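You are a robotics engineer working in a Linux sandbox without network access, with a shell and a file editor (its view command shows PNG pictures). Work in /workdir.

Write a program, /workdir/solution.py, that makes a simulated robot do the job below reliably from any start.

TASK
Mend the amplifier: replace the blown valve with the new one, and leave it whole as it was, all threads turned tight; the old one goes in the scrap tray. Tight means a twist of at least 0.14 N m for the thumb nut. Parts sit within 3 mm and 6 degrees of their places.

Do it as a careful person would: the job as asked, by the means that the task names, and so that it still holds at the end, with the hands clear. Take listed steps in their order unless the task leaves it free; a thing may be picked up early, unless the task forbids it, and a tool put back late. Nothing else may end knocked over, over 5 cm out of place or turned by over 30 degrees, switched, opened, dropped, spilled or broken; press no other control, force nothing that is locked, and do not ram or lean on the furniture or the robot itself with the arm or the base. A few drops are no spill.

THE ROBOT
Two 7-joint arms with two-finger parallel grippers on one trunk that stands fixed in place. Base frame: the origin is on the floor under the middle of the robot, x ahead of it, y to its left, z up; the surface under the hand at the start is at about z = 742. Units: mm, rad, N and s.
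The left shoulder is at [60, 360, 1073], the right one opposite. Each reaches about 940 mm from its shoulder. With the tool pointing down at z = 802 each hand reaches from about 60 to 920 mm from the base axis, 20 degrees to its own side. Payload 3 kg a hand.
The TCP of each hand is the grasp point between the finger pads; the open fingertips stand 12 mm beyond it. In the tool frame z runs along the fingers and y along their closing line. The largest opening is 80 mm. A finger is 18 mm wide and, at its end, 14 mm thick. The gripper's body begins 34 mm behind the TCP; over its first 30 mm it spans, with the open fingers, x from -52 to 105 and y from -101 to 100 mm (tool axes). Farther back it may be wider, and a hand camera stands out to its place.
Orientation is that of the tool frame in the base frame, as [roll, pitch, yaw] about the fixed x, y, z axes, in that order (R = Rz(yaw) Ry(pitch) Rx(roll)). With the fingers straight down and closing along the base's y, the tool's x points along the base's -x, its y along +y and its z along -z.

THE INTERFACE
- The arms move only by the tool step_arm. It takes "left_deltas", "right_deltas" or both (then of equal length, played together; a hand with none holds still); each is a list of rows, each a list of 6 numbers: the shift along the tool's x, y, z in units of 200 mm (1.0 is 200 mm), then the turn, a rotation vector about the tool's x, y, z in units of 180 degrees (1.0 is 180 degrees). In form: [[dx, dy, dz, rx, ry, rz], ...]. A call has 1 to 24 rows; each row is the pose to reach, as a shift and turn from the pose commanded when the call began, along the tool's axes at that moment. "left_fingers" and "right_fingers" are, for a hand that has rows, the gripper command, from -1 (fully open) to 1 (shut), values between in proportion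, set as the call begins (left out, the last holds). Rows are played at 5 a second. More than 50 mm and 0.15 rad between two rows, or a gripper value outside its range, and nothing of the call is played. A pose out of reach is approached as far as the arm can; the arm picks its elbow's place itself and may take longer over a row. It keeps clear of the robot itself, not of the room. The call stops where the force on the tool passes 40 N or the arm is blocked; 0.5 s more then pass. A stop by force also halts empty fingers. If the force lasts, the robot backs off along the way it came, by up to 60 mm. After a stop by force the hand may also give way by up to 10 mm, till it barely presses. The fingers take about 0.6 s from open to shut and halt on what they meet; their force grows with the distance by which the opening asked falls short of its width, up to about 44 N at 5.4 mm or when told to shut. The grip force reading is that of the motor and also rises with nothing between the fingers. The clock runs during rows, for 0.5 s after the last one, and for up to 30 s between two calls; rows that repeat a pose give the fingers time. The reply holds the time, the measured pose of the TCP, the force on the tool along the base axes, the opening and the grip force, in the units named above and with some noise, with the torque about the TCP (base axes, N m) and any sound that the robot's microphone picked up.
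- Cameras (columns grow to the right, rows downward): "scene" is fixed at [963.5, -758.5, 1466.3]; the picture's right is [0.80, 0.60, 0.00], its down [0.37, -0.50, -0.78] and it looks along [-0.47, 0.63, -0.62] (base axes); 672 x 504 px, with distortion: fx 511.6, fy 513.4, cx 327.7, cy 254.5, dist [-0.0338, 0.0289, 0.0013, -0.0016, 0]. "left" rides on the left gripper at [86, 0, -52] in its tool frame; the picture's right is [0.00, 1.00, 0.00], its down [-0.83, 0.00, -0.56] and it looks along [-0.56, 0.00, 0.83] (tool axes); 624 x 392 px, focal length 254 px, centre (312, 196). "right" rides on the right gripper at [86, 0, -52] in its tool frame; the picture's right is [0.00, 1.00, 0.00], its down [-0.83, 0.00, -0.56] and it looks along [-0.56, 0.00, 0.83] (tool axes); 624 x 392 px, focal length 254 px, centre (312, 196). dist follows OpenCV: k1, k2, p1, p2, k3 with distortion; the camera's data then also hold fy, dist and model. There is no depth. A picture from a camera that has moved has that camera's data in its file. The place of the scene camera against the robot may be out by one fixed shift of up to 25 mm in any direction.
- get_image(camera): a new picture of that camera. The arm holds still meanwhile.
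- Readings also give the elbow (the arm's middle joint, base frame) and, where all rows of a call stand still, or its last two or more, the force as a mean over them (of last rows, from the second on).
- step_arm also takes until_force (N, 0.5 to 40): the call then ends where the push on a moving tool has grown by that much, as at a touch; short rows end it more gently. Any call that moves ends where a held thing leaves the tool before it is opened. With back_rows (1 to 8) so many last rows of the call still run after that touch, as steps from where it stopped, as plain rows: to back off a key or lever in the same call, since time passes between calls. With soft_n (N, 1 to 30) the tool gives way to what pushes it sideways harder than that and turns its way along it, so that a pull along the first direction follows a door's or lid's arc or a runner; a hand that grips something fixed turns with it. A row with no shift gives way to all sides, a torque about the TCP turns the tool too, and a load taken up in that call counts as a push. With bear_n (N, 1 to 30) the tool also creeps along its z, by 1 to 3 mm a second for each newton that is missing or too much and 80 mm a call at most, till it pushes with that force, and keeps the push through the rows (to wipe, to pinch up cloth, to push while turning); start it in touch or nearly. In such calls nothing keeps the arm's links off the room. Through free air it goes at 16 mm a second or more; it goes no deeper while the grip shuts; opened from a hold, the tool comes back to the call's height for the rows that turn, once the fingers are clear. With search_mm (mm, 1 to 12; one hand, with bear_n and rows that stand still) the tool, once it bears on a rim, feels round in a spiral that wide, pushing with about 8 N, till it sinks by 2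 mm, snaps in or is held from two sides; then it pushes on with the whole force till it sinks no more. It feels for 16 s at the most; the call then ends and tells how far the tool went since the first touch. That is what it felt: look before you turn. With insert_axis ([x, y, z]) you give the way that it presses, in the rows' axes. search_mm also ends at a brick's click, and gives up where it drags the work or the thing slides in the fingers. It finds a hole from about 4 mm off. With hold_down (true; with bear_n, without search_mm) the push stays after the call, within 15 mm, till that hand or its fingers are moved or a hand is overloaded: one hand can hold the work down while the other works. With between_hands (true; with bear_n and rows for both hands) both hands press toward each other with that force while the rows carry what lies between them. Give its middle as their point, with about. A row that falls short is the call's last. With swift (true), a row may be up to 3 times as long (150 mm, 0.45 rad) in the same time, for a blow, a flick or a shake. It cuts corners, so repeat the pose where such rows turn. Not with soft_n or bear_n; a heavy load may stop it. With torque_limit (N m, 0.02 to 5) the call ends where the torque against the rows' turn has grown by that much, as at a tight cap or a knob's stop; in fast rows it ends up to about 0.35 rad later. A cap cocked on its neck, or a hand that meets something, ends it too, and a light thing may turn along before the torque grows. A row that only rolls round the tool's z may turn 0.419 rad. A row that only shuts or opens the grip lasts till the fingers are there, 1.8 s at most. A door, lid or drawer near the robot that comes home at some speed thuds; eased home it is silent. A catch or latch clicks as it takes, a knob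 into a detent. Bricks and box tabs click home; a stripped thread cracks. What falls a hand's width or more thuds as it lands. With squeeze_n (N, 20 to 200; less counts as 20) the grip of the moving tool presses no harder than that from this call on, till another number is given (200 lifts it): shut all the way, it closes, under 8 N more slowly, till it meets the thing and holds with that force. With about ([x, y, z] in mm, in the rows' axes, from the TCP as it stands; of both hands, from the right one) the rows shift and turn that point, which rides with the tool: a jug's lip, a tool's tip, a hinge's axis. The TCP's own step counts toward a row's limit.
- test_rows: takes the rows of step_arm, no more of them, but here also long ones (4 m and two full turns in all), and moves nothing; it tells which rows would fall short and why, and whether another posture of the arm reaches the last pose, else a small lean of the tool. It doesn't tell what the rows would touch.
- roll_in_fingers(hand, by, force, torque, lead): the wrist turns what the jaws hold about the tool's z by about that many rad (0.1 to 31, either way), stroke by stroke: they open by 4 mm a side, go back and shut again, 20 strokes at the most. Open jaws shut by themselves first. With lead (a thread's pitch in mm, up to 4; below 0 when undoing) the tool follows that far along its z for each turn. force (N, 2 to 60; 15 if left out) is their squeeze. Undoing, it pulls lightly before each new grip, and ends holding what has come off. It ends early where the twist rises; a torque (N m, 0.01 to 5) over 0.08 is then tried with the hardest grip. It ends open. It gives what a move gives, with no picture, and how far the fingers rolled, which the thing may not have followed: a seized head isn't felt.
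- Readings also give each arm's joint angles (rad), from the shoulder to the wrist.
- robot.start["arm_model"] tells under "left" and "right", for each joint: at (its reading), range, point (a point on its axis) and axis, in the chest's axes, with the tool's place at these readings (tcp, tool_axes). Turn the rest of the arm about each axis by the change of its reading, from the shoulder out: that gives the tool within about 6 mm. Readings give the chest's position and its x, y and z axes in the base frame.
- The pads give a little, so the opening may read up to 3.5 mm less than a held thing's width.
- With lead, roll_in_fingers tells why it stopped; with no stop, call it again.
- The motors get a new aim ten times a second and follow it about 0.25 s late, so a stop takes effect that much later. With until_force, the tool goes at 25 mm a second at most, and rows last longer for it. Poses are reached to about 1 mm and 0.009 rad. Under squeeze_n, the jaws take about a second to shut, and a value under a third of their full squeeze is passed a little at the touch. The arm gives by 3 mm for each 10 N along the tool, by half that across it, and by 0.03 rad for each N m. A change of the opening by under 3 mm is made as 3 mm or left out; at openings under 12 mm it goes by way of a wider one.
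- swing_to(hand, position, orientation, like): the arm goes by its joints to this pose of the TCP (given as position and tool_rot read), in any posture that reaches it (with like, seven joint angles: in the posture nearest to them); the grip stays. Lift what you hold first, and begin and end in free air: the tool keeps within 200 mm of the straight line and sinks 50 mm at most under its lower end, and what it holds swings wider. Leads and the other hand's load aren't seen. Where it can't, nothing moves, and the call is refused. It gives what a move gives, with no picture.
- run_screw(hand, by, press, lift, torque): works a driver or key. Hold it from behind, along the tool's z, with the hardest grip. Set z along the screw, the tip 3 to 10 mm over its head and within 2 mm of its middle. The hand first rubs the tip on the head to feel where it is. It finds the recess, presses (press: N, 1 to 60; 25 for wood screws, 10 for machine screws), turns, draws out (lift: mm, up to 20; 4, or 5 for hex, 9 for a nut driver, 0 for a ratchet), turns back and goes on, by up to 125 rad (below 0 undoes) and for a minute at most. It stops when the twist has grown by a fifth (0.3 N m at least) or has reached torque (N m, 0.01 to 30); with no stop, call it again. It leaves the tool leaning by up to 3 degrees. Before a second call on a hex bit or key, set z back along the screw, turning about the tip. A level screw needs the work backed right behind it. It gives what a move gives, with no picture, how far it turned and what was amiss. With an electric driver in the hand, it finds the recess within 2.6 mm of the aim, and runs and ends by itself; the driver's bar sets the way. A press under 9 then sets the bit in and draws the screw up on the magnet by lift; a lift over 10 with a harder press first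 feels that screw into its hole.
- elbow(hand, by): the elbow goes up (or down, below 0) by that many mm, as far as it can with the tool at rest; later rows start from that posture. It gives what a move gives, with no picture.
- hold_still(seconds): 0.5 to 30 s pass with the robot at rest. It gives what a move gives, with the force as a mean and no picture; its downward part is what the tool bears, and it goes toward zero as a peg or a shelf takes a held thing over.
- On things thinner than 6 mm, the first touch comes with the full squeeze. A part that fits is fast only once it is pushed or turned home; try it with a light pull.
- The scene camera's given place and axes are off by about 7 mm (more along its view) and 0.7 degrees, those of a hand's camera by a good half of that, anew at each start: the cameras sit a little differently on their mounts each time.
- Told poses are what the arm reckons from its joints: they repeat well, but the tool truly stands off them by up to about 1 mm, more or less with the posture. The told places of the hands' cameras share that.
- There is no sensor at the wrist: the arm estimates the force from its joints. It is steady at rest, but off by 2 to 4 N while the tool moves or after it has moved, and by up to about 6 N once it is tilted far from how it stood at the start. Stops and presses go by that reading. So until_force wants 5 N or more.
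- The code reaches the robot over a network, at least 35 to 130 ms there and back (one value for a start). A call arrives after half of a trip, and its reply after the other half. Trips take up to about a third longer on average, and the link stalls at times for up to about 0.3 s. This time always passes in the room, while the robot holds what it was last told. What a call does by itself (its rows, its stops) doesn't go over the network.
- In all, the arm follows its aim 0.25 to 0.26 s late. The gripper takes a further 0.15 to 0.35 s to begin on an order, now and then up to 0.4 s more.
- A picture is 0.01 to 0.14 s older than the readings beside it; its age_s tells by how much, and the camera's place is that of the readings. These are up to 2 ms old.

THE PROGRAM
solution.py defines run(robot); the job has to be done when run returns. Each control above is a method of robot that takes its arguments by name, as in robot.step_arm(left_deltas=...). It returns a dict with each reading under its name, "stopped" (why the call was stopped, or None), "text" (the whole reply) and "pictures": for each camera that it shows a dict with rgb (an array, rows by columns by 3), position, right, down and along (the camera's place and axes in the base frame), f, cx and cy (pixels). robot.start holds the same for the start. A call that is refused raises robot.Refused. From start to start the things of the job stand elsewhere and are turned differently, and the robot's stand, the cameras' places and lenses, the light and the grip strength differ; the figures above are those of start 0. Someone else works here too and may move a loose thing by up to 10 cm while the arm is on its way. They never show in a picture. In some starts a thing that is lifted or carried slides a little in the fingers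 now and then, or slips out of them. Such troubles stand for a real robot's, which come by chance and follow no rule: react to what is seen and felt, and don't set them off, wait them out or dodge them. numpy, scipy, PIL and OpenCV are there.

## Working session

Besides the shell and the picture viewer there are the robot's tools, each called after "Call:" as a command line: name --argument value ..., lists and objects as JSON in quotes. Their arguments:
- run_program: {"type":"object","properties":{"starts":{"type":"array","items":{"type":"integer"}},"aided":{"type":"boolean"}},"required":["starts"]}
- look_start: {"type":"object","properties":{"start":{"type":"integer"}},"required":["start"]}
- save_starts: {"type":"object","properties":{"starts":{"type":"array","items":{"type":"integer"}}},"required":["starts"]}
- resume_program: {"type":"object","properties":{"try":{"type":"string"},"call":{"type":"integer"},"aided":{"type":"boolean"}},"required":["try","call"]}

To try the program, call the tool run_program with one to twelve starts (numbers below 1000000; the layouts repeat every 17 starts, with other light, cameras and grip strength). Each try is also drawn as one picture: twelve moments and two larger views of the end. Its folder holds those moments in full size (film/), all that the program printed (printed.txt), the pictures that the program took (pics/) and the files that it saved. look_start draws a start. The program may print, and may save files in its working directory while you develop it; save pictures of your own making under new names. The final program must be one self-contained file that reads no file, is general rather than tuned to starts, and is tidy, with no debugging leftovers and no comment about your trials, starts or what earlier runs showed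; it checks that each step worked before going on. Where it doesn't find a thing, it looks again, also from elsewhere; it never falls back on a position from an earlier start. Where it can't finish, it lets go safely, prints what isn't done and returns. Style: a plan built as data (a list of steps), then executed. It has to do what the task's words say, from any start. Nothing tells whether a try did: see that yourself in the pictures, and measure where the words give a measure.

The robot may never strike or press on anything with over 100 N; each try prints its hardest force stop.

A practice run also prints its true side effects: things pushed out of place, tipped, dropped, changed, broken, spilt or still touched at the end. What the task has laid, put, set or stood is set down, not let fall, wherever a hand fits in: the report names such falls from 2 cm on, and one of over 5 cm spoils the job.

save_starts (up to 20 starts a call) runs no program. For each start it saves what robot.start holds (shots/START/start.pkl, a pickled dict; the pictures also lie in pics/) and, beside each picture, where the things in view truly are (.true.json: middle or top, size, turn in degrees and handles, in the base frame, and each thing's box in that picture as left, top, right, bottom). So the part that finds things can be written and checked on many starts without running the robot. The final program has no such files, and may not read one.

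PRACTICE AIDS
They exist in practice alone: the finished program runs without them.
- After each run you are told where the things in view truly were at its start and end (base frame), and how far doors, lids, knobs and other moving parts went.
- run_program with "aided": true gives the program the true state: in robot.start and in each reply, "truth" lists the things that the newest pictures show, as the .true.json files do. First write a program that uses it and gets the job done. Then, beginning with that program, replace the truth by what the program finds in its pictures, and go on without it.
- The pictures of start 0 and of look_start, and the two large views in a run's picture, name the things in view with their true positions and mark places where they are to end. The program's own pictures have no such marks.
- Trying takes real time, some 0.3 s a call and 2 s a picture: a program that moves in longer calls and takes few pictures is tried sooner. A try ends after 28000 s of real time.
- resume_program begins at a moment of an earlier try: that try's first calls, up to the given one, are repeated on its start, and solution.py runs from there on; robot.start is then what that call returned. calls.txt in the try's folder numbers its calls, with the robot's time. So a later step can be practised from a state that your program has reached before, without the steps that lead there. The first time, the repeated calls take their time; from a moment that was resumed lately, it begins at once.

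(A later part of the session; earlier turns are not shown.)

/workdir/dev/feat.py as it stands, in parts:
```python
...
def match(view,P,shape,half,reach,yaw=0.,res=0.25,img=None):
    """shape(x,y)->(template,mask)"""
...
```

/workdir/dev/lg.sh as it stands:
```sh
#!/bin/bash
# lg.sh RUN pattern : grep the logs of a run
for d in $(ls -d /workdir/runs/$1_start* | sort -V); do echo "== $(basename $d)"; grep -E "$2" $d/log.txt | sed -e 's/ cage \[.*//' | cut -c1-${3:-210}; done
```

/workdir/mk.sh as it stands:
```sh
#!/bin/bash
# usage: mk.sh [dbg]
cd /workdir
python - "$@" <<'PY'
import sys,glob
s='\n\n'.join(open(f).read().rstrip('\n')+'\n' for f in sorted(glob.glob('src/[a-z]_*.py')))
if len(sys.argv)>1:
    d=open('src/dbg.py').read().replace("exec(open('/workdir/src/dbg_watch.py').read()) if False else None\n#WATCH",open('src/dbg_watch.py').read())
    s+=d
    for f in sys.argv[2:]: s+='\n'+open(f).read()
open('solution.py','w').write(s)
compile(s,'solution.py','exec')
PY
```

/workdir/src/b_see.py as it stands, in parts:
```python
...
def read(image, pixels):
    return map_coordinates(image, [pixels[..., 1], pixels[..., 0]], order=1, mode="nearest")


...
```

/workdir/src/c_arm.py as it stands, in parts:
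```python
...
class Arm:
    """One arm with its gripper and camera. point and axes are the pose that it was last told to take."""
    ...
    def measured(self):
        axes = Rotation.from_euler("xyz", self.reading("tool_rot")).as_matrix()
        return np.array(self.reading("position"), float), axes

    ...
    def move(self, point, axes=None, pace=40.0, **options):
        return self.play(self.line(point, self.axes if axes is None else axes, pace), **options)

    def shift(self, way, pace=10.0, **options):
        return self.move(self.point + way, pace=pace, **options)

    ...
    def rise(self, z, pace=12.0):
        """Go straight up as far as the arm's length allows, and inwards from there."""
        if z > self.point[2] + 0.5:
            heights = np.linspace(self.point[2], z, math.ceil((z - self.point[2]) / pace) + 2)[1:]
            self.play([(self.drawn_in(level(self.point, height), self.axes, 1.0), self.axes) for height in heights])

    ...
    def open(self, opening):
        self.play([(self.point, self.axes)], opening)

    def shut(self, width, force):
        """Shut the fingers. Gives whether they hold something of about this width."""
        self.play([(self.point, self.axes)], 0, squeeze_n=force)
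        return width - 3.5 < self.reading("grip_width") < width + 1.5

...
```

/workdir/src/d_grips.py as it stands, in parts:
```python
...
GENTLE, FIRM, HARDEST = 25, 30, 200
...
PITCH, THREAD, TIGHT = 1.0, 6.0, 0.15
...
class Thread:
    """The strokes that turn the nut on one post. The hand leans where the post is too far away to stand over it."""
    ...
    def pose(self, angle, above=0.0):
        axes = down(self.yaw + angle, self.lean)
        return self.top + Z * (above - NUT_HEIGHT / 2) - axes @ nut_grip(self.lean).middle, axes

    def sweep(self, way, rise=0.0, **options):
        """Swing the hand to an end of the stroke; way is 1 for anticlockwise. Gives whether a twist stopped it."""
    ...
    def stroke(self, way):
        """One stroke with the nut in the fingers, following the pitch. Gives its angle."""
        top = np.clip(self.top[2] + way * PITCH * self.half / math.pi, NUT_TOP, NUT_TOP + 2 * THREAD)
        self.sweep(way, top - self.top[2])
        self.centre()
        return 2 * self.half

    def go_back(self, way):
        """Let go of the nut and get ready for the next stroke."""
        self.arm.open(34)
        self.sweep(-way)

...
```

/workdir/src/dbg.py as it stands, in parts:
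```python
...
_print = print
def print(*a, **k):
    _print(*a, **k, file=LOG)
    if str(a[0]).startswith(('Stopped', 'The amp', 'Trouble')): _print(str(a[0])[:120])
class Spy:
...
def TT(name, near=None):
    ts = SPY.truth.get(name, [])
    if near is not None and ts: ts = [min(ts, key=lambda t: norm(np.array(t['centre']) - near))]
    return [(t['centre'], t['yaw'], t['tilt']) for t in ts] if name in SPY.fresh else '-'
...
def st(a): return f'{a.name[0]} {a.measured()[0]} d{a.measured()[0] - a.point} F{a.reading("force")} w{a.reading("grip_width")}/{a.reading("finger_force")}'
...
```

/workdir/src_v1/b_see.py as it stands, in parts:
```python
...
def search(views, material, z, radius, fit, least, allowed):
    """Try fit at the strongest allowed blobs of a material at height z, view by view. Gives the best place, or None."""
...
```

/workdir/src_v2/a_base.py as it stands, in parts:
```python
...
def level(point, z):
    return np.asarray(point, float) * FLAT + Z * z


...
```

```bash
cd /workdir; dev/lg.sh 027 "is_free True|before|__init__|ELBOW|NOTE|STOP|!!|share|heard" 190 | head -150
```

```text
== 027_start3
    [110] is_free True d -0.5 rises [0.0, 0.0, 0.0, 0.0, 0.0, 2.8] [804.1 150.7 906.2] l [804.2 150.7 911. ] d[ 0.2 -0.  -0.7] F[-0.7, -0.1, -0.5] w20.6/24.2
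    [201] is_free True d 0.1 rises [0.0, 0.0, 0.0, 0.0, 0.0, 2.9] [750.4  38.8 906.2] l [750.5  38.4 911.7] d[ 0.2 -0.5 -0.6] F[0.0, 0.0, 1.2] w20.6/22.1
      [251] heard: pop
    [292 p18] find_tray: share [0.0, 0.0, 0.09] old [([465.0, -242.0, 879.0], -1.0, 91)]
    [313 p21] find_tray: share [0.42, 0.41, 0.63] old [([460.0, -254.0, 769.0], -85.0, 92)]
    [392 p28] __init__: <stripe sc -0.00 ang 68 aside 0.1 along -0.0> off_key 26.2 truth [([500.0, 0.0, 1030.0], 0.0, 89)]
    [414 p29] __init__: <stripe sc 1.02 ang -16 aside 1.0 along -1.6> off_key 26.3 truth [([501.0, -1.0, 1032.0], 180.0, 90)]
    [454 p30] __init__: <stripe sc 1.33 ang -2 aside 0.3 along 1.1> off_key 26.0 truth [([500.0, 1.0, 1030.0], -1.0, 89)]
    [460 p31] __init__: <stripe sc 1.43 ang -2 aside -0.8 along 2.9> off_key 1.8 truth [([779.0, 95.0, 976.0], -114.0, 1)]
      [466] heard: snap
    before [([778.0, 95.0, 842.0], -115.0, 1)] l [777.5  94.2 865.8] d[2.1 2.  0.6] F[0.8, 0.3, 2.4] w39.4/0.1 [[793.0, 145.0, 817.0]]
    [495 p33] __init__: <stripe sc 1.27 ang -3 aside 0.4 along 2.3> off_key -0.2 truth [([778.0, 94.0, 842.0], -114.0, 1)]
== 027_start5
    [112] is_free True d 0.3 rises [0.0, 0.0, 0.1, 0.0, 0.0, 2.8] [709.2 -57.2 906.2] l [709.3 -57.4 911.8] d[ 0.1 -0.2 -0.7] F[-1.5, -0.9, -0.9] w20.5/23.7
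    [200] is_free True d -0.3 rises [0.1, 0.0, 0.0, 0.0, 0.0, 3.0] [755.2  57.3 906.2] l [754.5  56.9 911.4] d[-0.8 -0.3 -0.5] F[-1.2, -0.7, -0.3] w20.5/23.5
      [245] heard: pop
    [286 p18] find_tray: share [0.0, 0.0, 0.01] old [([378.0, -378.0, 879.0], 77.0, 92)]
    [307 p21] find_tray: share [0.42, 0.42, 0.46] old [([374.0, -382.0, 769.0], 123.0, 92)]
    [358 p25] __init__: <stripe sc 0.07 ang -71 aside -2.3 along -9.4> off_key 22.7 truth [([499.0, 1.0, 1031.0], 0.0, 88)]
      [367] ELBOW right [159.9, -334.0, 1383.0] [1.136, 0.147, -1.33, 2.452, 1.506, 1.796, -0.939] [500.1, -219.6, 1059.5]
    [379 p26] __init__: <stripe sc 0.94 ang 3 aside 0.3 along -4.2> off_key 22.5 truth [([505.0, 1.0, 1031.0], 3.0, 90)]
    [416 p27] __init__: <stripe sc 1.12 ang 3 aside -0.4 along -4.3> off_key 22.5 truth [([502.0, 1.0, 1033.0], 1.0, 88)]
    [423 p28] __init__: <stripe sc 1.26 ang 3 aside 0.6 along -3.0> off_key 6.9 truth [([729.0, -1.0, 975.0], -107.0, 3)]
      [429] heard: snap
    before [([730.0, 0.0, 842.0], -113.0, 2)] l [731.2  -1.  868.8] d[ 3.3 -0.2  0.2] F[-0.9, 0.2, 0.3] w39.2/0.0 [[744.0, 51.0, 817.0]]
    [458 p30] __init__: <stripe sc 1.10 ang -0 aside -0.3 along -0.4> off_key -1.5 truth [([730.0, -1.0, 842.0], -113.0, 1)]
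== 027_start102
    [144] is_free True d -1.8 rises [0.0, 0.0, 0.0, 0.0, 0.0, 0.0, 0.0, 2.1] [829.8  71.4 906.1] l [829.2  70.9 908.8] d[ 0.6  0.3 -1.4] F[0.1, -2.0, -0.4] w20.5/23.3
    [235] is_free True d -0.4 rises [0.0, 0.0, 0.0, 0.0, 0.0, 3.1] [765.8 177.5 906.2] l [766.6 178.3 911.4] d[ 0.9  0.7 -0.4] F[-1.1, -1.9, -1.0] w20.8/23.2
      [282] heard: pop
    [321 p18] find_tray: share [0.0, 0.0, 0.02] old [([532.0, -461.0, 878.0], 24.0, 91)]
    [343 p21] find_tray: share [0.41, 0.46, 0.48] old [([527.0, -464.0, 769.0], 22.0, 92)]
    [397 p25] __init__: <stripe sc 0.73 ang -11 aside 0.6 along 3.1> off_key -31.2 truth [([501.0, 2.0, 1031.0], 180.0, 90)]
    [404 p26] __init__: <stripe sc 1.23 ang -11 aside -0.8 along 2.2> off_key -16.2 truth [([798.0, 126.0, 974.0], -74.0, 2)]
      [410] heard: snap
    before [([798.0, 124.0, 842.0], -58.0, 1)] l [797.5 124.4 865.8] d[ 0.2 -1.2  0. ] F[-0.6, -1.5, 0.8] w38.8/0.0 [[765.0, 165.0, 817.0]]
    [434 p28] __init__: <stripe sc 0.79 ang -10 aside -0.0 along 1.2> off_key 1.4 truth [([798.0, 125.0, 842.0], -58.0, 1)]
== 027_start103
    [112] is_free True d -0.9 rises [0.0, 0.0, 0.0, 0.0, 0.0, 2.8] [786.1  51.8 906.2] l [786.   51.8 910.6] d[-0.1  0.  -0.7] F[-0.9, -0.6, -0.9] w20.4/24.7
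    [199] is_free True d -1.0 rises [0.0, 0.0, 0.0, 0.0, 0.0, 2.0] [760.7 173.  906.2] l [760.9 173.6 909.7] d[ 0.1  0.7 -1.5] F[1.7, 1.7, -1.5] w20.4/24.4
      [246] heard: pop
    [284 p18] find_tray: share [0.0, 0.0, 0.18] old [([411.0, -273.0, 878.0], -14.0, 90)]
    [305 p21] find_tray: share [0.46, 0.41, 0.65] old [([413.0, -287.0, 769.0], -49.0, 92)]
    [358 p25] __init__: <stripe sc 0.89 ang -14 aside 0.2 along 3.1> off_key -11.5 truth [([500.0, 4.0, 1029.0], -178.0, 90)]
    [364 p26] __init__: <stripe sc 1.20 ang -14 aside 0.1 along 4.1> off_key -14.3 truth [([774.0, 112.0, 978.0], -93.0, 1)]
      [370] heard: snap
    before [([773.0, 111.0, 842.0], -79.0, 1)] l [773.8 111.9 864. ] d[2.  0.2 1. ] F[-0.1, 1.3, 0.7] w38.8/0.1 [[755.0, 161.0, 817.0]]
    [398 p28] __init__: <stripe sc 0.92 ang -15 aside 0.3 along 1.2> off_key -0.5 truth [([774.0, 111.0, 842.0], -79.0, 1)]
== 027_start104
    [115] is_free True d 0.5 rises [0.0, 0.0, 0.1, 0.0, 0.0, 3.7] [765.2  38.4 906.2] l [764.9  38.4 912.9] d[-0.3 -0.   0.2] F[-0.4, -0.8, -2.7] w20.5/23.6
    [206] is_free True d 0.1 rises [0.0, 0.0, 0.1, 0.0, 0.0, 2.9] [696.5 -65.1 906.2] l [696.4 -65.5 911.7] d[-0.  -0.4 -0.6] F[-0.9, -0.7, -1.3] w20.5/24.7
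      [250] heard: pop
    [292 p18] find_tray: share [0.0, 0.0, 0.0] old [([589.0, -532.0, 878.0], 93.0, 90)]
    [313 p21] find_tray: share [0.46, 0.39, 0.46] old [([582.0, -532.0, 767.0], 55.0, 97)]
    [373 p25] __init__: <stripe sc 0.77 ang -19 aside 0.1 along 1.2> off_key 34.2 truth [([499.0, 2.0, 1030.0], -177.0, 89)]
    [380 p26] __init__: <stripe sc 1.24 ang -19 aside -0.6 along 1.0> off_key -16.6 truth [([731.0, -14.0, 978.0], -140.0, 1)]
      [389] heard: snap
    before [([730.0, -14.0, 842.0], -123.0, 1)] l [730.6 -13.8 865.6] d[ 2.2 -1.4  0.1] F[0.4, -1.2, 0.5] w38.7/0.1 [[754.0, 32.0, 817.0]]
    [418 p28] __init__: <stripe sc 0.86 ang -18 aside -0.2 along -0.4> off_key 1.2 truth [([731.0, -14.0, 842.0], -123.0, 1)]
== 027_start106
    [129] is_free True d -0.2 rises [0.0, 0.0, 0.0, 0.0, 0.0, 0.0, 2.8] [811.6  52.5 906. ] l [810.7  50.5 911. ] d[-0.2 -1.4 -0.7] F[1.5, 1.4, 0.5] w21.1/23.7
    [220] is_free True d -0.8 rises [0.0, 0.0, 0.0, 0.0, 0.1, 2.9] [789.8 174.3 906.2] l [789.3 172.8 910.8] d[-0.4 -1.5 -0.6] F[-0.9, 0.7, 0.7] w20.5/22.0
      [272] heard: pop
    [311 p18] find_tray: share [0.0, 0.0, 0.06] old [([509.0, -306.0, 879.0], -17.0, 90)]
    [332 p21] find_tray: share [0.46, 0.43, 0.54] old [([503.0, -321.0, 769.0], -50.0, 92)]
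    [395 p28] __init__: <stripe sc 0.76 ang -18 aside 0.2 along -0.4> off_key -10.1 truth [([500.0, 1.0, 1029.0], -177.0, 89)]
    [401 p29] __init__: <stripe sc 1.33 ang -17 aside -0.4 along -0.8> off_key -14.9 truth [([802.0, 114.0, 975.0], -95.0, 1)]
      [407] heard: snap
    before [([800.0, 114.0, 842.0], -80.0, 0)] l [799.9 114.2 867.4] d[ 1.3  1.2 -0.5] F[0.3, 2.6, 1.9] w38.6/0.1 [[784.0, 164.0, 817.0]]
    [428 p31] __init__: <stripe sc 0.94 ang -16 aside 0.1 along 0.4> off_key -0.4 truth [([801.0, 114.0, 842.0], -80.0, 0)]
== 027_start108
    [114] is_free True d -0.3 rises [0.0, 0.0, 0.0, 0.0, 0.0, 2.9] [782.  100.3 906.2] l [782.1 100.2 911.3] d[ 0.1 -0.1 -0.6] F[0.1, 1.8, -1.2] w21.0/20.6
      [116] heard: thud
      [116] STOP stopped in row 4 (left hand): the held thing left the tool; the commanded pose is now the measured one
   !! Trouble the thumb nut slipped out of the left hand | check_hold:760 < play:750 < move:778 < park_nut:1490 < wrapped:1917
   !! Trouble the hand has no room beside the thumb nut | pick:1200 < take_nut:1479 < park_nut:1487 < wrapped:1917
   !! Trouble the hand has no room beside the thumb nut | pick:1200 < take_nut:1479 < park_nut:1487 < wrapped:1917
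   !! Trouble the hand has no room beside the thumb nut | pick:1200 < take_nut:1479 < park_nut:1487 < wrapped:1917
   !! Trouble the hand has no room beside the thumb nut | pick:1200 < take_nut:1479 < park_nut:1487 < wrapped:1917
   !! Trouble the hand has no room beside the thumb nut | pick:1200 < take_nut:1479 < park_nut:1487 < wrapped:1917
== 027_start110
    [165] is_free True d -1.2 rises [0.0, 0.0, 0.0, 0.0, 0.1, 0.1, 0.0, 1.6, 1.2, 1.2, 1.9] [836.7  74.2 906.9] l [835.9  73.5 910. ] d[ 0.5 -0.  -1.6] F[0.6, -0.4, -0.5] w20.4/25.3
    [251] is_free True d -0.4 rises [0.0, 0.0, 0.0, 0.0, 0.0, 2.6] [780.5 184.6 906.2] l [781.  185.4 910.9] d[ 0.5  0.8 -0.9] F[1.0, 0.1, -0.5] w20.4/23.8
      [295] heard: pop
    [334 p18] find_tray: share [0.0, 0.0, 0.01] old [([579.0, -123.0, 877.0], 126.0, 90)]
    [355 p21] find_tray: share [0.32, 0.32, 0.29] old [([600.0, -149.0, 764.0], -6.0, 92)]
    [409 p25] __init__: <stripe sc 0.88 ang -16 aside 0.5 along 2.4> off_key -27.3 truth [([502.0, 2.0, 1030.0], -178.0, 89)]
    [416 p26] __init__: <stripe sc 1.27 ang -17 aside -0.1 along 3.4> off_key -16.1 truth [([811.0, 133.0, 975.0], -77.0, 1)]
      [424] heard: snap
    before [([811.0, 129.0, 842.0], -61.0, 4)] l [807.4 129.7 866.8] d[-2.  -3.3  0.3] F[-0.8, -0.8, 1.6] w38.2/0.1 [[779.0, 173.0, 817.0]]
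    [448 p28] __init__: <stripe sc 0.76 ang -12 aside -0.2 along 5.1> off_key 4.4 truth [([810.0, 131.0, 843.0], -61.0, 3)]
== 027_start111
    [111] is_free True d 0.2 rises [0.0, 0.0, 0.1, 0.0, 0.0, 2.7] [781.8 -40.3 906.2] r [781.8 -40.3 911.6] d[ 0.  -0.  -0.8] F[0.4, -0.9, -0.9] w20.5/22.5
    [202] is_free True d -0.4 rises [0.0, 0.0, 0.0, 0.0, 0.0, 2.8] [ 803.5 -162.7  906.2] r [ 804.1 -163.3  911.1] d[ 0.5 -0.6 -0.7] F[-0.5, -0.9, -1.5] w21.2/23.8
      [250] heard: pop
    [301 p18] find_tray: share [0.0, 0.0, 0.01] old [([469.0, -652.0, 878.0], -42.0, 90)]
    [320 p21] find_tray: share [0.43, 0.46, 0.5] old [([450.0, -652.0, 767.0], -48.0, 98)]
    [383 p25] __init__: <stripe sc 0.27 ang -49 aside -0.9 along 3.0> off_key -10.1 truth [([500.0, -2.0, 1030.0], -178.0, 90)]
    [403 p26] __init__: <stripe sc 0.43 ang -43 aside 0.2 along -1.5> off_key -10.2 truth [([500.0, -3.0, 1030.0], 0.0, 90)]
    [407 p27] __init__: <stripe sc 0.85 ang -42 aside 0.4 along 0.9> off_key -10.4 truth [([500.0, -3.0, 1030.0], -179.0, 89)]
    [445 p28] __init__: <stripe sc 1.11 ang -2 aside 0.5 along -1.2> off_key -10.6 truth [([500.0, -2.0, 1031.0], -180.0, 90)]
    [451 p29] __init__: <stripe sc 1.26 ang -0 aside 0.6 along -1.8> off_key -0.5 truth [([791.0, -103.0, 975.0], -80.0, 1)]
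      [460] heard: snap
    before [([791.0, -102.0, 842.0], -80.0, 0)] r [ 792.3 -101.8  866.8] d[ 2.1 -1.3 -0.1] F[0.3, -1.3, 0.5] w39.2/0.1 [[776.0, -52.0, 817.0]]
    [489 p31] __init__: <stripe sc 0.98 ang -2 aside 0.3 along -2.1> off_key -1.3 truth [([791.0, -102.0, 842.0], -80.0, 1)]
== 027_start114
    [115] is_free True d 0.5 rises [0.0, 0.0, 0.0, 0.1, 0.0, 3.4] [721.8   6.8 906.2] r [722.5   7.4 912.6] d[ 0.6  0.6 -0.1] F[-1.5, 0.4, 0.0] w20.6/25.2
    [201] is_free True d -0.6 rises [0.0, 0.0, 0.0, 0.0, 0.0, 3.2] [ 728.2 -117.   906.2] r [ 727.8 -117.   911.3] d[-0.5  0.  -0.3] F[-1.3, 0.9, 0.4] w20.7/24.6
      [246] heard: pop
    [306 p18] find_tray: share [0.0, 0.0, 0.0] old [([576.0, -538.0, 878.0], -168.0, 90)]
    [327 p21] find_tray: share [0.49, 0.45, 0.43] old [([577.0, -543.0, 767.0], 119.0, 86)]
    [398 p25] __init__: <stripe sc 0.24 ang -35 aside -0.5 along 13.4> off_key -2.9 truth [([499.0, -1.0, 1031.0], 1.0, 91)]
    [410 p26] __init__: <stripe sc 0.52 ang -44 aside -2.9 along -0.7> off_key -3.1 truth [([502.0, -1.0, 1031.0], 179.0, 90)]
    [450 p27] __init__: <stripe sc 0.90 ang -2 aside -1.0 along 1.3> off_key -2.6 truth [([500.0, -2.0, 1032.0], 0.0, 90)]
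    [456 p28] __init__: <stripe sc 1.23 ang -5 aside -0.8 along 1.6> off_key -2.8 truth [([726.0, -55.0, 975.0], -90.0, 1)]
      [465] heard: snap
    before [([726.0, -56.0, 842.0], -87.0, 1)] r [725.5 -56.  866.7] d[ 1.6 -0.5  0.6] F[-2.4, 1.7, 0.7] w39.3/0.1 [[716.0, -4.0, 817.0]]
    [485 p30] __init__: <stripe sc 0.93 ang -6 aside -0.3 along 0.4> off_key -0.3 truth [([726.0, -55.0, 842.0], -87.0, 1)]
== 027_start115
    [113] is_free True d -0.4 rises [0.0, 0.0, 0.0, 0.0, 0.0, 3.1] [781.7 -68.  906.2] r [781.5 -68.3 911.4] d[-0.2 -0.3 -0.4] F[0.2, 0.0, -2.1] w20.5/22.5
    [200] is_free True d -0.3 rises [0.0, 0.0, 0.0, 0.1, 0.0, 2.9] [ 700.5 -162.7  906.2] r [ 700.3 -162.8  911.3] d[-0.3 -0.1 -0.6] F[1.1, -0.3, -2.3] w20.7/23.0
      [247] heard: pop
    [303 p18] find_tray: share [0.0, 0.0, 0.0] old [([415.0, -636.0, 877.0], -7.0, 91)]
    [324 p21] find_tray: share [0.43, 0.4, 0.45] old [([408.0, -634.0, 769.0], -117.0, 92)]
    [394 p25] __init__: <stripe sc 0.10 ang 71 aside 0.3 along -1.4> off_key 40.5 truth [([499.0, -2.0, 1029.0], 0.0, 90)]
    [411 p26] __init__: <stripe sc 0.76 ang 50 aside -3.2 along -0.4> off_key 40.5 truth [([501.0, -2.0, 1031.0], 0.0, 90)]
    [443 p27] __init__: <stripe sc 0.72 ang -1 aside 0.2 along 2.0> off_key 41.1 truth [([501.0, -2.0, 1030.0], 0.0, 90)]
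    [449 p28] __init__: <stripe sc 1.36 ang 3 aside -0.2 along 0.9> off_key 0.4 truth [([741.0, -118.0, 972.0], -132.0, 1)]
      [458] heard: snap
    before [([741.0, -117.0, 842.0], -132.0, 0)] r [ 740.6 -115.7  868.4] d[1.  2.  0.1] F[0.9, -0.5, 0.4] w38.5/0.0 [[769.0, -72.0, 817.0]]
    [487 p30] __init__: <stripe sc 1.18 ang 1 aside 0.1 along 0.8> off_key -1.6 truth [([741.0, -116.0, 842.0], -132.0, 0)]
== 027_start118
    [174] is_free True d -1.5 rises [0.1, 0.0, 0.0, 0.0, 0.0, 0.0, 0.0, 0.0, 0.0, 0.0, 1.7] [902.6 234.4 906.2] l [901.  233.7 908.5] d[ 0.5  0.6 -1.8] F[-1.1, -5.3, -1.9] w20.5/23.7
    [262] is_free True d -0.5 rises [0.0, 0.0, 0.0, 0.0, 0.0, 2.9] [813.4 320.5 906.2] l [814.1 321.6 911.1] d[ 0.8  1.1 -0.6] F[-0.3, -1.7, -0.9] w20.5/22.3
      [312] ELBOW left [381.0, 314.0, 1114.0] [0.209, 1.197, -0.265, 0.698, 0.258, 1.272, 0.841] [857.4, 277.8, 868.8]
      [314] heard: pop
    [353 p18] find_tray: share [0.0, 0.0, 0.22] old [([412.0, -241.0, 877.0], 175.0, 90)]
    [372 p21] find_tray: share [0.42, 0.44, 0.77] old [([407.0, -253.0, 769.0], 166.0, 92)]
    [460 p28] __init__: <stripe sc 1.01 ang -18 aside -0.0 along 2.6> off_key -46.3 truth [([501.0, 1.0, 1028.0], -175.0, 89)]
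    [467 p29] __init__: <stripe sc 0.99 ang -16 aside -1.5 along 3.2> off_key -15.5 truth [([848.0, 283.0, 974.0], -59.0, 1)]
      [468] ELBOW left [381.1, 316.8, 1112.0] [0.213, 1.208, -0.314, 0.621, 0.3, 1.342, 1.107] [859.5, 279.5, 892.6]
      [473] heard: snap
    before [([859.0, 278.0, 842.0], -43.0, 2)] l [858.7 277.7 866.8] d[-0.6 -1.   0.3] F[0.8, -0.4, -0.5] w38.8/0.0 [[816.0, 308.0, 817.0]]
      [494] ELBOW left [380.1, 312.0, 1114.0] [0.225, 1.201, -0.305, 0.7, 0.3, 1.271, 1.103] [858.2, 278.3, 868.5]
    [501 p31] __init__: <stripe sc 0.81 ang -14 aside -0.1 along 2.6> off_key 0.8 truth [([858.0, 279.0, 842.0], -43.0, 2)]
      [773] ELBOW left [383.0, 349.0, 1118.0] [-0.07, 1.197, 0.422, 0.728, -0.175, 1.002, -0.721] [901.8, 235.6, 905.8]
      [800] ELBOW left [383.0, 347.0, 1118.9] [-0.056, 1.19, 0.384, 0.737, -0.126, 0.993, -0.737] [901.4, 235.3, 904.0]
      [826] ELBOW left [376.1, 290.9, 1117.9] [0.248, 1.18, -0.134, 0.709, -0.133, 1.009, 0.826] [901.5, 231.8, 903.3]
```

```bash
cd /workdir; ls runs/027_start110 | grep -v pkl; grep -E "follow|before|__init__|touched|lower|^[0-9]+ |fit_held" runs/027_start110/log.txt | cut -c1-250; dev/lg.sh 027 "is_free False" 120 | grep -v "90[3-4]\.[0-9]\] [lr]"
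```

```text
calls.txt
film
film.png
log.txt
pics
printed.txt
solution.py
0 look over the bench (call 0, pic 0, t 0) q2 0.047 0.091
1 measure the amplifier (call 15, pic 5, t 18.2) q2 0.319 -0.48
    [33 p10] follow: <[808.9 130.5   0. ] -62.2> cage [([809.0, 130.0, 856.0], -63.0, 0)] nuts [([781.0, 185.0, 893.0], -63.0, 0), ([838.0, 75.0, 893.0], -63.0, 0)] new [([489.0, -305.0, 765.0], -145.0, 92)]
2 unscrew the far thumb nut (call 33, pic 10, t 41.4) q2 0.126 -0.269
    [36 p11] follow: <[808.7 130.2   0. ] -62.2> cage [([809.0, 130.0, 856.0], -63.0, 0)] nuts [([781.0, 185.0, 893.0], -63.0, 0), ([838.0, 75.0, 893.0], -63.0, 0)] new [([489.0, -305.0, 765.0], -145.0, 92)]
3 put the far thumb nut aside (call 165, pic 11, t 310.6) q2 -0.145 -0.269
    [170 p11] lower: 1.8 l [665.   27.1 757.1] d[0.5 0.1 0. ] F[0.9, -0.5, 1.3] w20.4/25.1
4 unscrew the near thumb nut (call 172, pic 11, t 323.3) q2 -0.028 -0.269
    [177 p12] follow: <[808.3 129.7   0. ] -62.4> cage [([809.0, 129.0, 856.0], -63.0, 0)] nuts [([780.0, 185.0, 893.0], -63.0, 0), ([668.0, 28.0, 746.0], -107.0, 0)] new [([489.0, -305.0, 765.0], -145.0, 92)]
5 put the near thumb nut aside (call 251, pic 12, t 454.4) q2 -0.201 -0.269
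    [256 p12] lower: -0.5 l [595.2 181.1 755. ] d[1.2 1.1 0. ] F[1.1, 0.1, 2.3] w20.4/23.5
6 put the cage aside (call 258, pic 12, t 468.3) q2 -0.063 -0.269
    [262 p13] follow: <[808.3 129.8   0. ] -62.5> cage [([809.0, 130.0, 856.0], -63.0, 0)] nuts [([595.0, 181.0, 746.0], -22.0, 0), ([668.0, 28.0, 746.0], -107.0, 0)] new [([489.0, -305.0, 765.0], -145.0, 92)]
    [272 p14] fit_held_cage: above 0.48 turn 0.10 truth [([809.0, 129.0, 856.0], -63.0, 0)]
    [278 p14] lower: -0.2 l [666.6 361.  824.8] d[0.6 1.  0. ] F[0.3, 1.0, 1.2] w45.6/32.1
7 lay the blown valve in the scrap tray (call 280, pic 14, t 504.5) q2 -0.093 -0.269
    [285 p15] follow: <[808.5 129.6   0. ] -62.5> cage [([667.0, 361.0, 788.0], -1.0, 0)] nuts [([595.0, 181.0, 746.0], -22.0, 0), ([668.0, 28.0, 746.0], -107.0, 0)] new [([489.0, -305.0, 765.0], -145.0, 92)]
    [338 p18] lower: -1.3 r [ 572.7 -165.5  769.7] d[-0.1 -0.8  0. ] F[-0.4, -1.3, 0.2] w30.4/32.1
8 fit the new valve (call 355, pic 21, t 622.3) q2 -0.243 -0.103
    [409 p25] __init__: <stripe sc 0.88 ang -16 aside 0.5 along 2.4> off_key -27.3 truth [([502.0, 2.0, 1030.0], -178.0, 89)]
    [416 p26] follow: <[808.3 129.9   0. ] -62.4> cage [([667.0, 361.0, 788.0], -1.0, 0)] nuts [([595.0, 181.0, 746.0], -22.0, 0), ([668.0, 28.0, 746.0], -107.0, 0)] new [([811.0, 133.0, 975.0], -77.0, 1)]
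    [416 p26] __init__: <stripe sc 1.27 ang -17 aside -0.1 along 3.4> off_key -16.1 truth [([811.0, 133.0, 975.0], -77.0, 1)]
    [423 p26] feel: touched l [808.3 128.2 877.4] d[ 0.7 -0.3  0. ] F[0.5, -2.3, 0.6] w27.6/31.5
    [424 p26] feel: touched l [807.8 128.3 867. ] d[ 1.2 -0.5 -0.1] F[2.4, -4.6, -3.3] w27.6/31.6
    before [([811.0, 129.0, 842.0], -61.0, 4)] l [807.4 129.7 866.8] d[-2.  -3.3  0.3] F[-0.8, -0.8, 1.6] w38.2/0.1 [[779.0, 173.0, 817.0]]
    [448 p28] __init__: <stripe sc 0.76 ang -12 aside -0.2 along 5.1> off_key 4.4 truth [([810.0, 131.0, 843.0], -61.0, 3)]
9 put the cage back (call 448, pic 28, t 755.2) q2 -0.096 -0.145
    [451 p29] follow: <[808.  129.8   0. ] -62.5> cage [([667.0, 361.0, 788.0], -1.0, 0)] nuts [([595.0, 181.0, 746.0], -22.0, 0), ([668.0, 28.0, 746.0], -107.0, 0)] new [([810.0, 131.0, 843.0], -61.0, 3)]
    [487 p33] fit_held_cage: above -0.53 turn 0.40 truth [([809.0, 132.0, 965.0], -62.0, 0)]
    [498 p33] lower: -0.5 l [808.2 130.1 893.4] d[1.  2.2 6.5] F[2.9, -0.2, 5.1] w45.6/32.4
    [500 p34] fit_held_cage: above -0.30 turn 0.30 truth [([809.0, 130.0, 856.0], -63.0, 0)]
10 start the near thumb nut (call 502, pic 34, t 831.7) q2 0.195 -0.145
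    [506 p35] follow: <[808.4 129.9   0. ] -62.5> cage [([809.0, 130.0, 856.0], -63.0, 0)] nuts [([595.0, 181.0, 746.0], -22.0, 0), ([668.0, 28.0, 746.0], -107.0, 0)] new [([810.0, 131.0, 843.0], -61.0, 3)]
    [546 p38] lower: 0.1 l [780.9 185.1 908.6] d[1.6 2.1 0. ] F[2.3, -0.5, 1.6] w20.6/23.4
11 screw the near thumb nut tight (call 551, pic 38, t 902.2) q2 0.452 -0.145
    [556 p39] follow: <[808.4 129.8   0. ] -62.5> cage [([809.0, 130.0, 856.0], -63.0, 0)] nuts [([781.0, 185.0, 899.0], -126.0, 0), ([668.0, 28.0, 746.0], -107.0, 0)] new [([810.0, 131.0, 843.0], -61.0, 3)]
12 start the far thumb nut (call 638, pic 43, t 1051.7) q2 -0.115 -0.145
    [642 p44] follow: <[808.1 129.5   0. ] -62.7> cage [([808.0, 130.0, 856.0], -63.0, 0)] nuts [([780.0, 185.0, 893.0], 20.0, 0), ([668.0, 28.0, 746.0], -107.0, 0)] new [([810.0, 130.0, 843.0], -61.0, 3)]
    [676 p47] lower: 0.4 l [835.1  73.  908.7] d[-0.8 -0.4  0. ] F[1.7, 0.5, 1.0] w20.4/25.4
13 screw the far thumb nut tight (call 681, pic 47, t 1116.4) q2 0.326 -0.145
    [686 p48] follow: <[808.7 129.7   0. ] -62.5> cage [([808.0, 130.0, 856.0], -63.0, 0)] nuts [([781.0, 185.0, 893.0], 20.0, 0), ([837.0, 74.0, 899.0], -144.0, 0)] new [([811.0, 131.0, 843.0], -61.0, 3)]
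14 take the hands clear (call 796, pic 52, t 1361.2) q2 -0.15 -0.145
== 027_start3
== 027_start5
== 027_start102
    [673] is_free False d 1.0 rises [0.0] [829.4  72.  905.1] l [829.1  73.  908.4] d[ 0.3 -0.3  1. ] F[4.5, -4.6, 1.3] 
== 027_start103
    [627] is_free False d 0.7 rises [0.1] [785.9  50.9 905.1] l [786.2  52.4 908.3] d[0.3 1.5 0.7] F[-4.2, 5.5, 3.3] w20
== 027_start104
== 027_start106
    [94] is_free False d 0.3 rises [0.0] [812.   52.6 904. ] l [811.4  52.1 906.7] d[0.2 0.  0.3] F[-3.2, 4.1, 1.8] w21.
== 027_start108
== 027_start110
== 027_start111
== 027_start114
    [579] is_free False d 0.9 rises [0.1] [ 728.2 -116.9  904. ] r [ 728.6 -117.6  907.4] d[ 0.4 -0.7  0.9] F[-3.0, -0.3
== 027_start115
== 027_start118
    [115] is_free False d -0.9 rises [0.1] [902.3 234.3 904. ] l [899.8 233.  905.3] d[-0.5  0.  -0.8] F[-2.0, -6.6, -0.
```

```bash
cd /workdir; grep -rh "row's line" runs --include=*.txt | cut -c1-400 | sed -e 's/[0-9]\+/N/g' | sort | uniq -c | sort -rn | head; head -5 runs/027_start110/calls.txt; sed -n 418,450p runs/027_start110/calls.txt | cut -c1-200
```

```text
      1 clock: N.N | position: [N.N, N.N, N.N] | tool_rot: [N.N, N.N, N.N] | wrist_torque: [N.N, N.N, N.N] | grip_width: N.N | finger_force: N.N | stopped in row N (left hand): the force on the tool changed by as much as was asked; the commanded pose now lies on the row's line, as far along as the tool got
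1 3.2 s step_arm
2 4.4 s hold_still
3 4.5 s get_image
4 6.1 s step_arm
5 7.2 s hold_still
418 722.1 s hold_still
419 722.9 s step_arm
420 724.1 s hold_still
421 724.8 s step_arm
422 726.0 s hold_still
423 728.6 s step_arm
424 731.8 s step_arm
425 732.6 s step_arm
426 733.8 s hold_still
427 734.5 s step_arm
428 735.7 s hold_still
429 736.5 s step_arm
430 737.7 s hold_still
431 738.4 s step_arm
432 740.0 s step_arm
433 740.1 s get_image
434 740.9 s step_arm
435 742.1 s hold_still
436 742.9 s step_arm
437 744.0 s hold_still
438 744.8 s step_arm
439 746.0 s hold_still
440 746.7 s step_arm
441 747.9 s step_arm
442 749.1 s step_arm
443 749.9 s step_arm
444 751.0 s hold_still
445 752.4 s step_arm
446 754.0 s step_arm
447 755.2 s hold_still
448 755.3 s get_image
449 756.5 s step_arm
450 757.6 s hold_still
```

```bash
cd /workdir; python - <<'E'
import glob,re,ast,math
import numpy as np
w=lambda a:(a+180)%360-180
for d in sorted(glob.glob('runs/02[67]_start*')):
    L=open(d+'/log.txt').read().split('\n')
    step=None; orig=None; cur=None
    for i,l in enumerate(L):
        m=re.match(r'(\d+) [a-z]',l)
        if m: step=int(m.group(1))
        m=re.search(r'follow: .* cage (.*) nuts (.*) new',l)
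        if m and m.group(2)!='-':
            nuts=ast.literal_eval(m.group(2))
            if step in(11,13):
                c=[n for n in nuts if n[0][2]>896]
                if c: cur=c[0]; amp=float(re.search(r'\] ([-\d.]+)>',l).group(1)); stops=[]
        m=re.search(r'sweep: True at (\d+).* ff ([\d.]+) (\[.*\])',l)
        if m and cur: stops.append((int(m.group(1)),int(w(ast.literal_eval(m.group(3))[0][1]-amp)))); ff=m.group(2)
        if l.startswith('    tight') and cur:
            t=ast.literal_eval(l[10:])[0]
            print(d[5:],step,'ff',ff,'z',cur[0][2],'after start-orig %4d'%w(cur[1]-amp),'final-orig %4d'%w(t[1]-amp),'final-afterstart %4d'%w(t[1]-cur[1]),stops); cur=None
E
```

```text
027_start102 11 ff 35.7 z 899.0 after start-orig -104 final-orig   39 final-afterstart  144 [(129, 61), (2, 44), (6, 40)]
027_start102 13 ff 36.1 z 899.0 after start-orig  -48 final-orig   49 final-afterstart   98 [(26, 63), (2, 50), (2, 50)]
027_start103 11 ff 44.3 z 899.0 after start-orig  -83 final-orig   64 final-afterstart  148 [(117, 93), (1, 66), (2, 64)]
027_start103 13 ff 44.4 z 899.0 after start-orig  -90 final-orig   57 final-afterstart  148 [(8, -166), (1, 58), (1, 57)]
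027_start104 11 ff 41.9 z 899.0 after start-orig -129 final-orig   18 final-afterstart  148 [(92, 71), (2, 20), (3, 19)]
027_start104 13 ff 41.5 z 899.0 after start-orig -117 final-orig   37 final-afterstart  155 [(67, 105), (0, 38), (1, 38)]
027_start106 11 ff 36.2 z 899.0 after start-orig -119 final-orig   29 final-afterstart  149 [(4, 97), (1, 31), (2, 30)]
027_start106 13 ff 36.3 z 899.0 after start-orig -112 final-orig    0 final-afterstart  113 [(15, 124), (7, 25), (9, 0)]
027_start110 11 ff 32.2 z 899.0 after start-orig  -63 final-orig   82 final-afterstart  146 [(127, 104), (2, 85), (4, 83)]
027_start110 13 ff 31.9 z 899.0 after start-orig  -81 final-orig   17 final-afterstart   99 [(60, 32), (1, 19), (2, 18)]
027_start111 11 ff 35.7 z 899.0 after start-orig  -90 final-orig   53 final-afterstart  144 [(115, 88), (2, 58), (7, 54)]
027_start111 13 ff 36.2 z 899.0 after start-orig  -99 final-orig   52 final-afterstart  152 [(101, 77), (1, 53), (1, 52)]
027_start114 11 ff 42.0 z 899.0 after start-orig  -82 final-orig   60 final-afterstart  142 [(74, 75), (3, 68), (13, 61)]
027_start114 13 ff 42.2 z 899.0 after start-orig -101 final-orig   46 final-afterstart  148 [(119, 71), (1, 47), (1, 46)]
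027_start115 11 ff 35.7 z 899.0 after start-orig -106 final-orig   43 final-afterstart  150 [(17, 125), (0, 44), (1, 43)]
027_start115 13 ff 35.8 z 899.0 after start-orig -155 final-orig   -2 final-afterstart  153 [(107, 12), (14, -2), (14, -2)]
027_start118 11 ff 42.3 z 899.0 after start-orig -142 final-orig    4 final-afterstart  147 [(4, 138), (2, 5), (2, 4)]
027_start118 13 ff 42.0 z 899.0 after start-orig   32 final-orig  109 final-afterstart   77 [(78, 112), (0, 111), (3, 110)]
027_start3 11 ff 40.8 z 899.0 after start-orig -114 final-orig   34 final-afterstart  149 [(100, 64), (1, 36), (0, 34)]
027_start3 13 ff 40.6 z 899.0 after start-orig -118 final-orig   35 final-afterstart  154 [(96, 75), (0, 36)]
027_start5 11 ff 43.1 z 899.0 after start-orig -129 final-orig   16 final-afterstart  146 [(118, 44), (1, 18), (2, 17)]
027_start5 13 ff 43.1 z 899.0 after start-orig -139 final-orig    6 final-afterstart  146 [(119, 34), (1, 8), (3, 7)]
```

```bash
cd /workdir; cat runs/021_start*/printed.txt | cut -c1-600 | head -30; sed -n 632,640p runs/027_start110/calls.txt; cat > dev/x4.py <<'E'
def run(robot):
    global SPY
    SPY = Spy(robot)
    arm = Arm.__new__(Arm); arm.robot, arm.name, arm.side, arm.held = SPY, 'left', 1, None
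    arm.reply = SPY.hold_still(seconds=0.5); arm.point, arm.axes = arm.measured()
    arm.shoulder = np.array([60., 360, 1073]); arm.roll_range = (-2.85, 2.85)
    def yaw(tag):
        SPY.get_image(camera=arm.name); t = TT('thumb nut', arm.point); _print(tag, t[0], flush=True)
    def builtin(by, torque, force=25, lead=1.0):
        arm.move(*th.pose(0.0), 10.0)
        o = SPY.roll_in_fingers(hand=arm.name, by=by, torque=torque, force=force, lead=lead)
        _print('  ', [l[:200] for l in o['text'].split('\n') if 'roll' in l or 'twist' in l or 'heard' in l])
        arm.reply = o; arm.point, arm.axes = arm.measured(); yaw(f'builtin {by} {torque}'); arm.open(34)
    th = Thread(arm, level(arm.point, 900.0)); yaw('mine'); _print(st(arm))
    arm.shift(-Z * 25)
    builtin(2.0, 0.14)
    builtin(2.0, 0.14)
    for k in range(2):
        arm.move(*th.pose(-th.half), 10.0); th.shut(HARDEST); th.stroke(1); arm.open(34); yaw('undone')
        builtin(4.0, 0.14)
        if k == 0: builtin(2.0, 0.17)
        arm.move(*th.pose(th.half), 10.0)
        for _ in range(3):
            th.shut(HARDEST); s = th.sweep(-1, torque_limit=TIGHT); yaw(f'  stop {s}'); th.stroke(-1); th.go_back(-1); yaw('mine')
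    arm.rise(1000)
E
./mk.sh dbg dev/x4.py
```

```text
orig -125.0 | undo tw 0.02 ff 41.1 -45.0 | 
['fingers rolled: 1.414', 'stopped: the twist at the wrist rose to the torque asked for']
builtin -137.0 | lean24 tw -0.15 ff 41.2 174.0 | lean24 tw 0.39 ff 40.9 158.0 | lean24 tw 0.18 ff 41.2 153.0 | lean24 tw 0.30 ff 41.2 148.0 | 
vert tw 0.40 ff 40.4 148.0 | vert tw 0.30 ff 40.9 148.0 | 
undo tw -0.27 ff 41.6 148.0 | 
lean16 tw 0.20 ff 40.8 148.0 | lean16 tw 0.17 ff 41.0 148.0 | lean16 tw 0.24 ff 40.9 148.0 | lean16 tw 0.31 ff 41.2 148.0 | 
vert tw 0.40 ff 41.2 148.0 | vert tw 0.32 ff 40.4 148.0 | 
undo tw -0.28 ff 40.6 149.0 | 
lean8 tw -0.06 ff 40.7 148.0 | lean8 tw 0.07 ff 41.2 148.0 | lean8 tw 0.01 ff 41.2 148.0 | lean8 tw 0.00 ff 40.9 148.0 | 
vert tw 0.45 ff 40.5 148.0 | vert tw 0.32 ff 40.6 148.0 | 
orig -63.0 | undo tw -0.02 ff 38.4 18.0 | 
['fingers rolled: 1.414', 'stopped: the twist at the wrist rose to the torque asked for']
builtin -74.0 | lean24 tw 0.14 ff 38.6 -98.0 | lean24 tw 0.05 ff 39.1 -98.0 | lean24 tw 0.01 ff 38.7 -98.0 | lean24 tw 0.15 ff 38.3 -99.0 | 
vert tw -0.12 ff 39.0 -99.0 | vert tw -0.15 ff 38.5 -99.0 | 
undo tw -0.03 ff 39.4 -47.0 | 
lean16 tw 0.16 ff 39.4 -96.0 | lean16 tw 0.14 ff 38.9 -97.0 | lean16 tw -0.19 ff 39.6 -97.0 | lean16 tw -0.03 ff 38.6 -98.0 | 
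vert tw -0.01 ff 38.5 -98.0 | vert tw 0.01 ff 38.6 -98.0 | 
undo tw -0.01 ff 38.8 -47.0 | 
lean8 tw 0.21 ff 39.3 -96.0 | lean8 tw 0.26 ff 38.1 -97.0 | lean8 tw 0.28 ff 39.0 -98.0 | lean8 tw 0.25 ff 38.6 -99.0 | 
vert tw 0.07 ff 39.1 -99.0 | vert tw -0.05 ff 39.2 -99.0 | 
632 1044.1 s step_arm
633 1044.1 s get_image
634 1046.5 s step_arm
635 1048.0 s step_arm
636 1050.3 s step_arm
637 1051.7 s step_arm
638 1051.8 s get_image
639 1053.0 s step_arm
640 1054.5 s step_arm
```

Call:
resume_program --try "027_start110" --call 638 --aided true

```text
start 110: the program ran to its end; ended at 1210 s after 84 calls; force stops 0; side effects: none; picture: runs/028_start110/film.png
truly, at the start (base frame, mm): valve amplifier middle [779.0, 173.0, 817.0], turned -63.0 degrees; valve cage middle [809.0, 130.0, 856.0], turned -63.0 degrees; new valve middle [489.0, -305.0, 765.0], turned -145.0 degrees; thumb nut middle [781.0, 185.0, 893.0], turned -63.0 degrees; thumb nut middle [838.0, 75.0, 893.0], turned -63.0 degrees; blown valve middle [809.0, 130.0, 842.0], turned -63.0 degrees; scrap tray top [574.0, -144.0, 751.0], turned -95.0 degrees; leaflet middle [799.0, -280.0, 873.0], turned -90.0 degrees; scrap tray middle [575.0, -144.0, 759.0], turned -95.0 degrees; finger guard middle [566.0, 329.0, 755.0], turned -90.0 degrees; pickup ring middle [447.0, 321.0, 744.0], turned -90.0 degrees; tailpiece middle [457.0, 255.0, 747.0], turned -90.0 degrees; guard rest middle [567.0, 330.0, 747.0], turned -90.0 degrees; pickup ring middle [447.0, 397.0, 744.0], turned -90.0 degrees; covered pickup middle [335.0, 321.0, 753.0], turned -90.0 degrees; bridge middle [335.0, 260.0, 746.0], turned -90.0 degrees
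truly, at the end (base frame, mm): valve amplifier middle [779.0, 173.0, 817.0], turned -64.0 degrees; valve cage middle [808.0, 129.0, 856.0], turned -64.0 degrees; new valve middle [810.0, 130.0, 843.0], turned -61.0 degrees; thumb nut middle [780.0, 185.0, 893.0], turned 20.0 degrees; thumb nut middle [668.0, 28.0, 746.0], turned -107.0 degrees; blown valve middle [600.0, -149.0, 764.0], turned -6.0 degrees; scrap tray top [574.0, -144.0, 751.0], turned -95.0 degrees; finger guard middle [566.0, 329.0, 755.0], turned -90.0 degrees; guard rest middle [567.0, 330.0, 747.0], turned -90.0 degrees; orange duster middle [520.0, 82.0, 762.0], its own corners [[569.0, 114.0, 741.0], [595.0, 42.0, 743.0], [475.0, 112.0, 771.0], [455.0, 155.0, 741.0]], 20% lying open; plywood job board middle [434.0, -283.0, 754.0], turned -93.0 degrees; maple caddy middle [435.0, -658.0, 753.0], turned -90.0 degrees; tailpiece middle [457.0, 255.0, 747.0], turned -90.0 degrees; pickup ring middle [447.0, 321.0, 744.0], turned -90.0 degrees
mine ([780.0, 185.0, 893.0], 20.0, 0)
l [779.8 185.  927.6] d[0. 0. 0.] F[0.8, 0.9, -1.6] w34.4/0.1
   ['fingers rolled: 0.035', 'stopped: the twist at the wrist rose to the torque asked for']
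builtin 2.0 0.14 ([780.0, 185.0, 893.0], 20.0, 0)
   ['fingers rolled: 0.017', 'stopped: the twist at the wrist rose to the torque asked for']
builtin 2.0 0.14 ([780.0, 185.0, 893.0], 20.0, 0)
undone ([780.0, 185.0, 894.0], 168.0, 0)
   ['fingers rolled: 1.972', 'stopped: the twist at the wrist rose to the torque asked for']
builtin 4.0 0.14 ([780.0, 185.0, 893.0], 36.0, 0)
   ['fingers rolled: 0.384', 'stopped: the twist at the wrist rose to the torque asked for']
builtin 2.0 0.17 ([780.0, 185.0, 893.0], 32.0, 0)
  stop True ([780.0, 185.0, 893.0], 27.0, 0)
mine ([781.0, 185.0, 893.0], 20.0, 0)
  stop True ([781.0, 185.0, 893.0], 20.0, 0)
mine ([780.0, 185.0, 893.0], 20.0, 0)
  stop True ([780.0, 185.0, 893.0], 20.0, 0)
mine ([780.0, 185.0, 893.0], 19.0, 0)
undone ([780.0, 185.0, 894.0], 167.0, 0)
   ['fingers rolled: 1.972', 'stopped: the twist at the wrist rose to the torque asked for']
builtin 4.0 0.14 ([780.0, 185.0, 893.0], 35.0, 0)
  stop True ([780.0, 185.0, 893.0], 30.0, 0)
mine ([780.0, 185.0, 893.0], 20.0, 0)
  stop True ([780.0, 185.0, 893.0], 21.0, 0)
mine ([780.0, 185.0, 893.0], 20.0, 0)
  stop True ([780.0, 185.0, 893.0], 21.0, 0)
mine ([780.0, 185.0, 893.0], 20.0, 0)
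```

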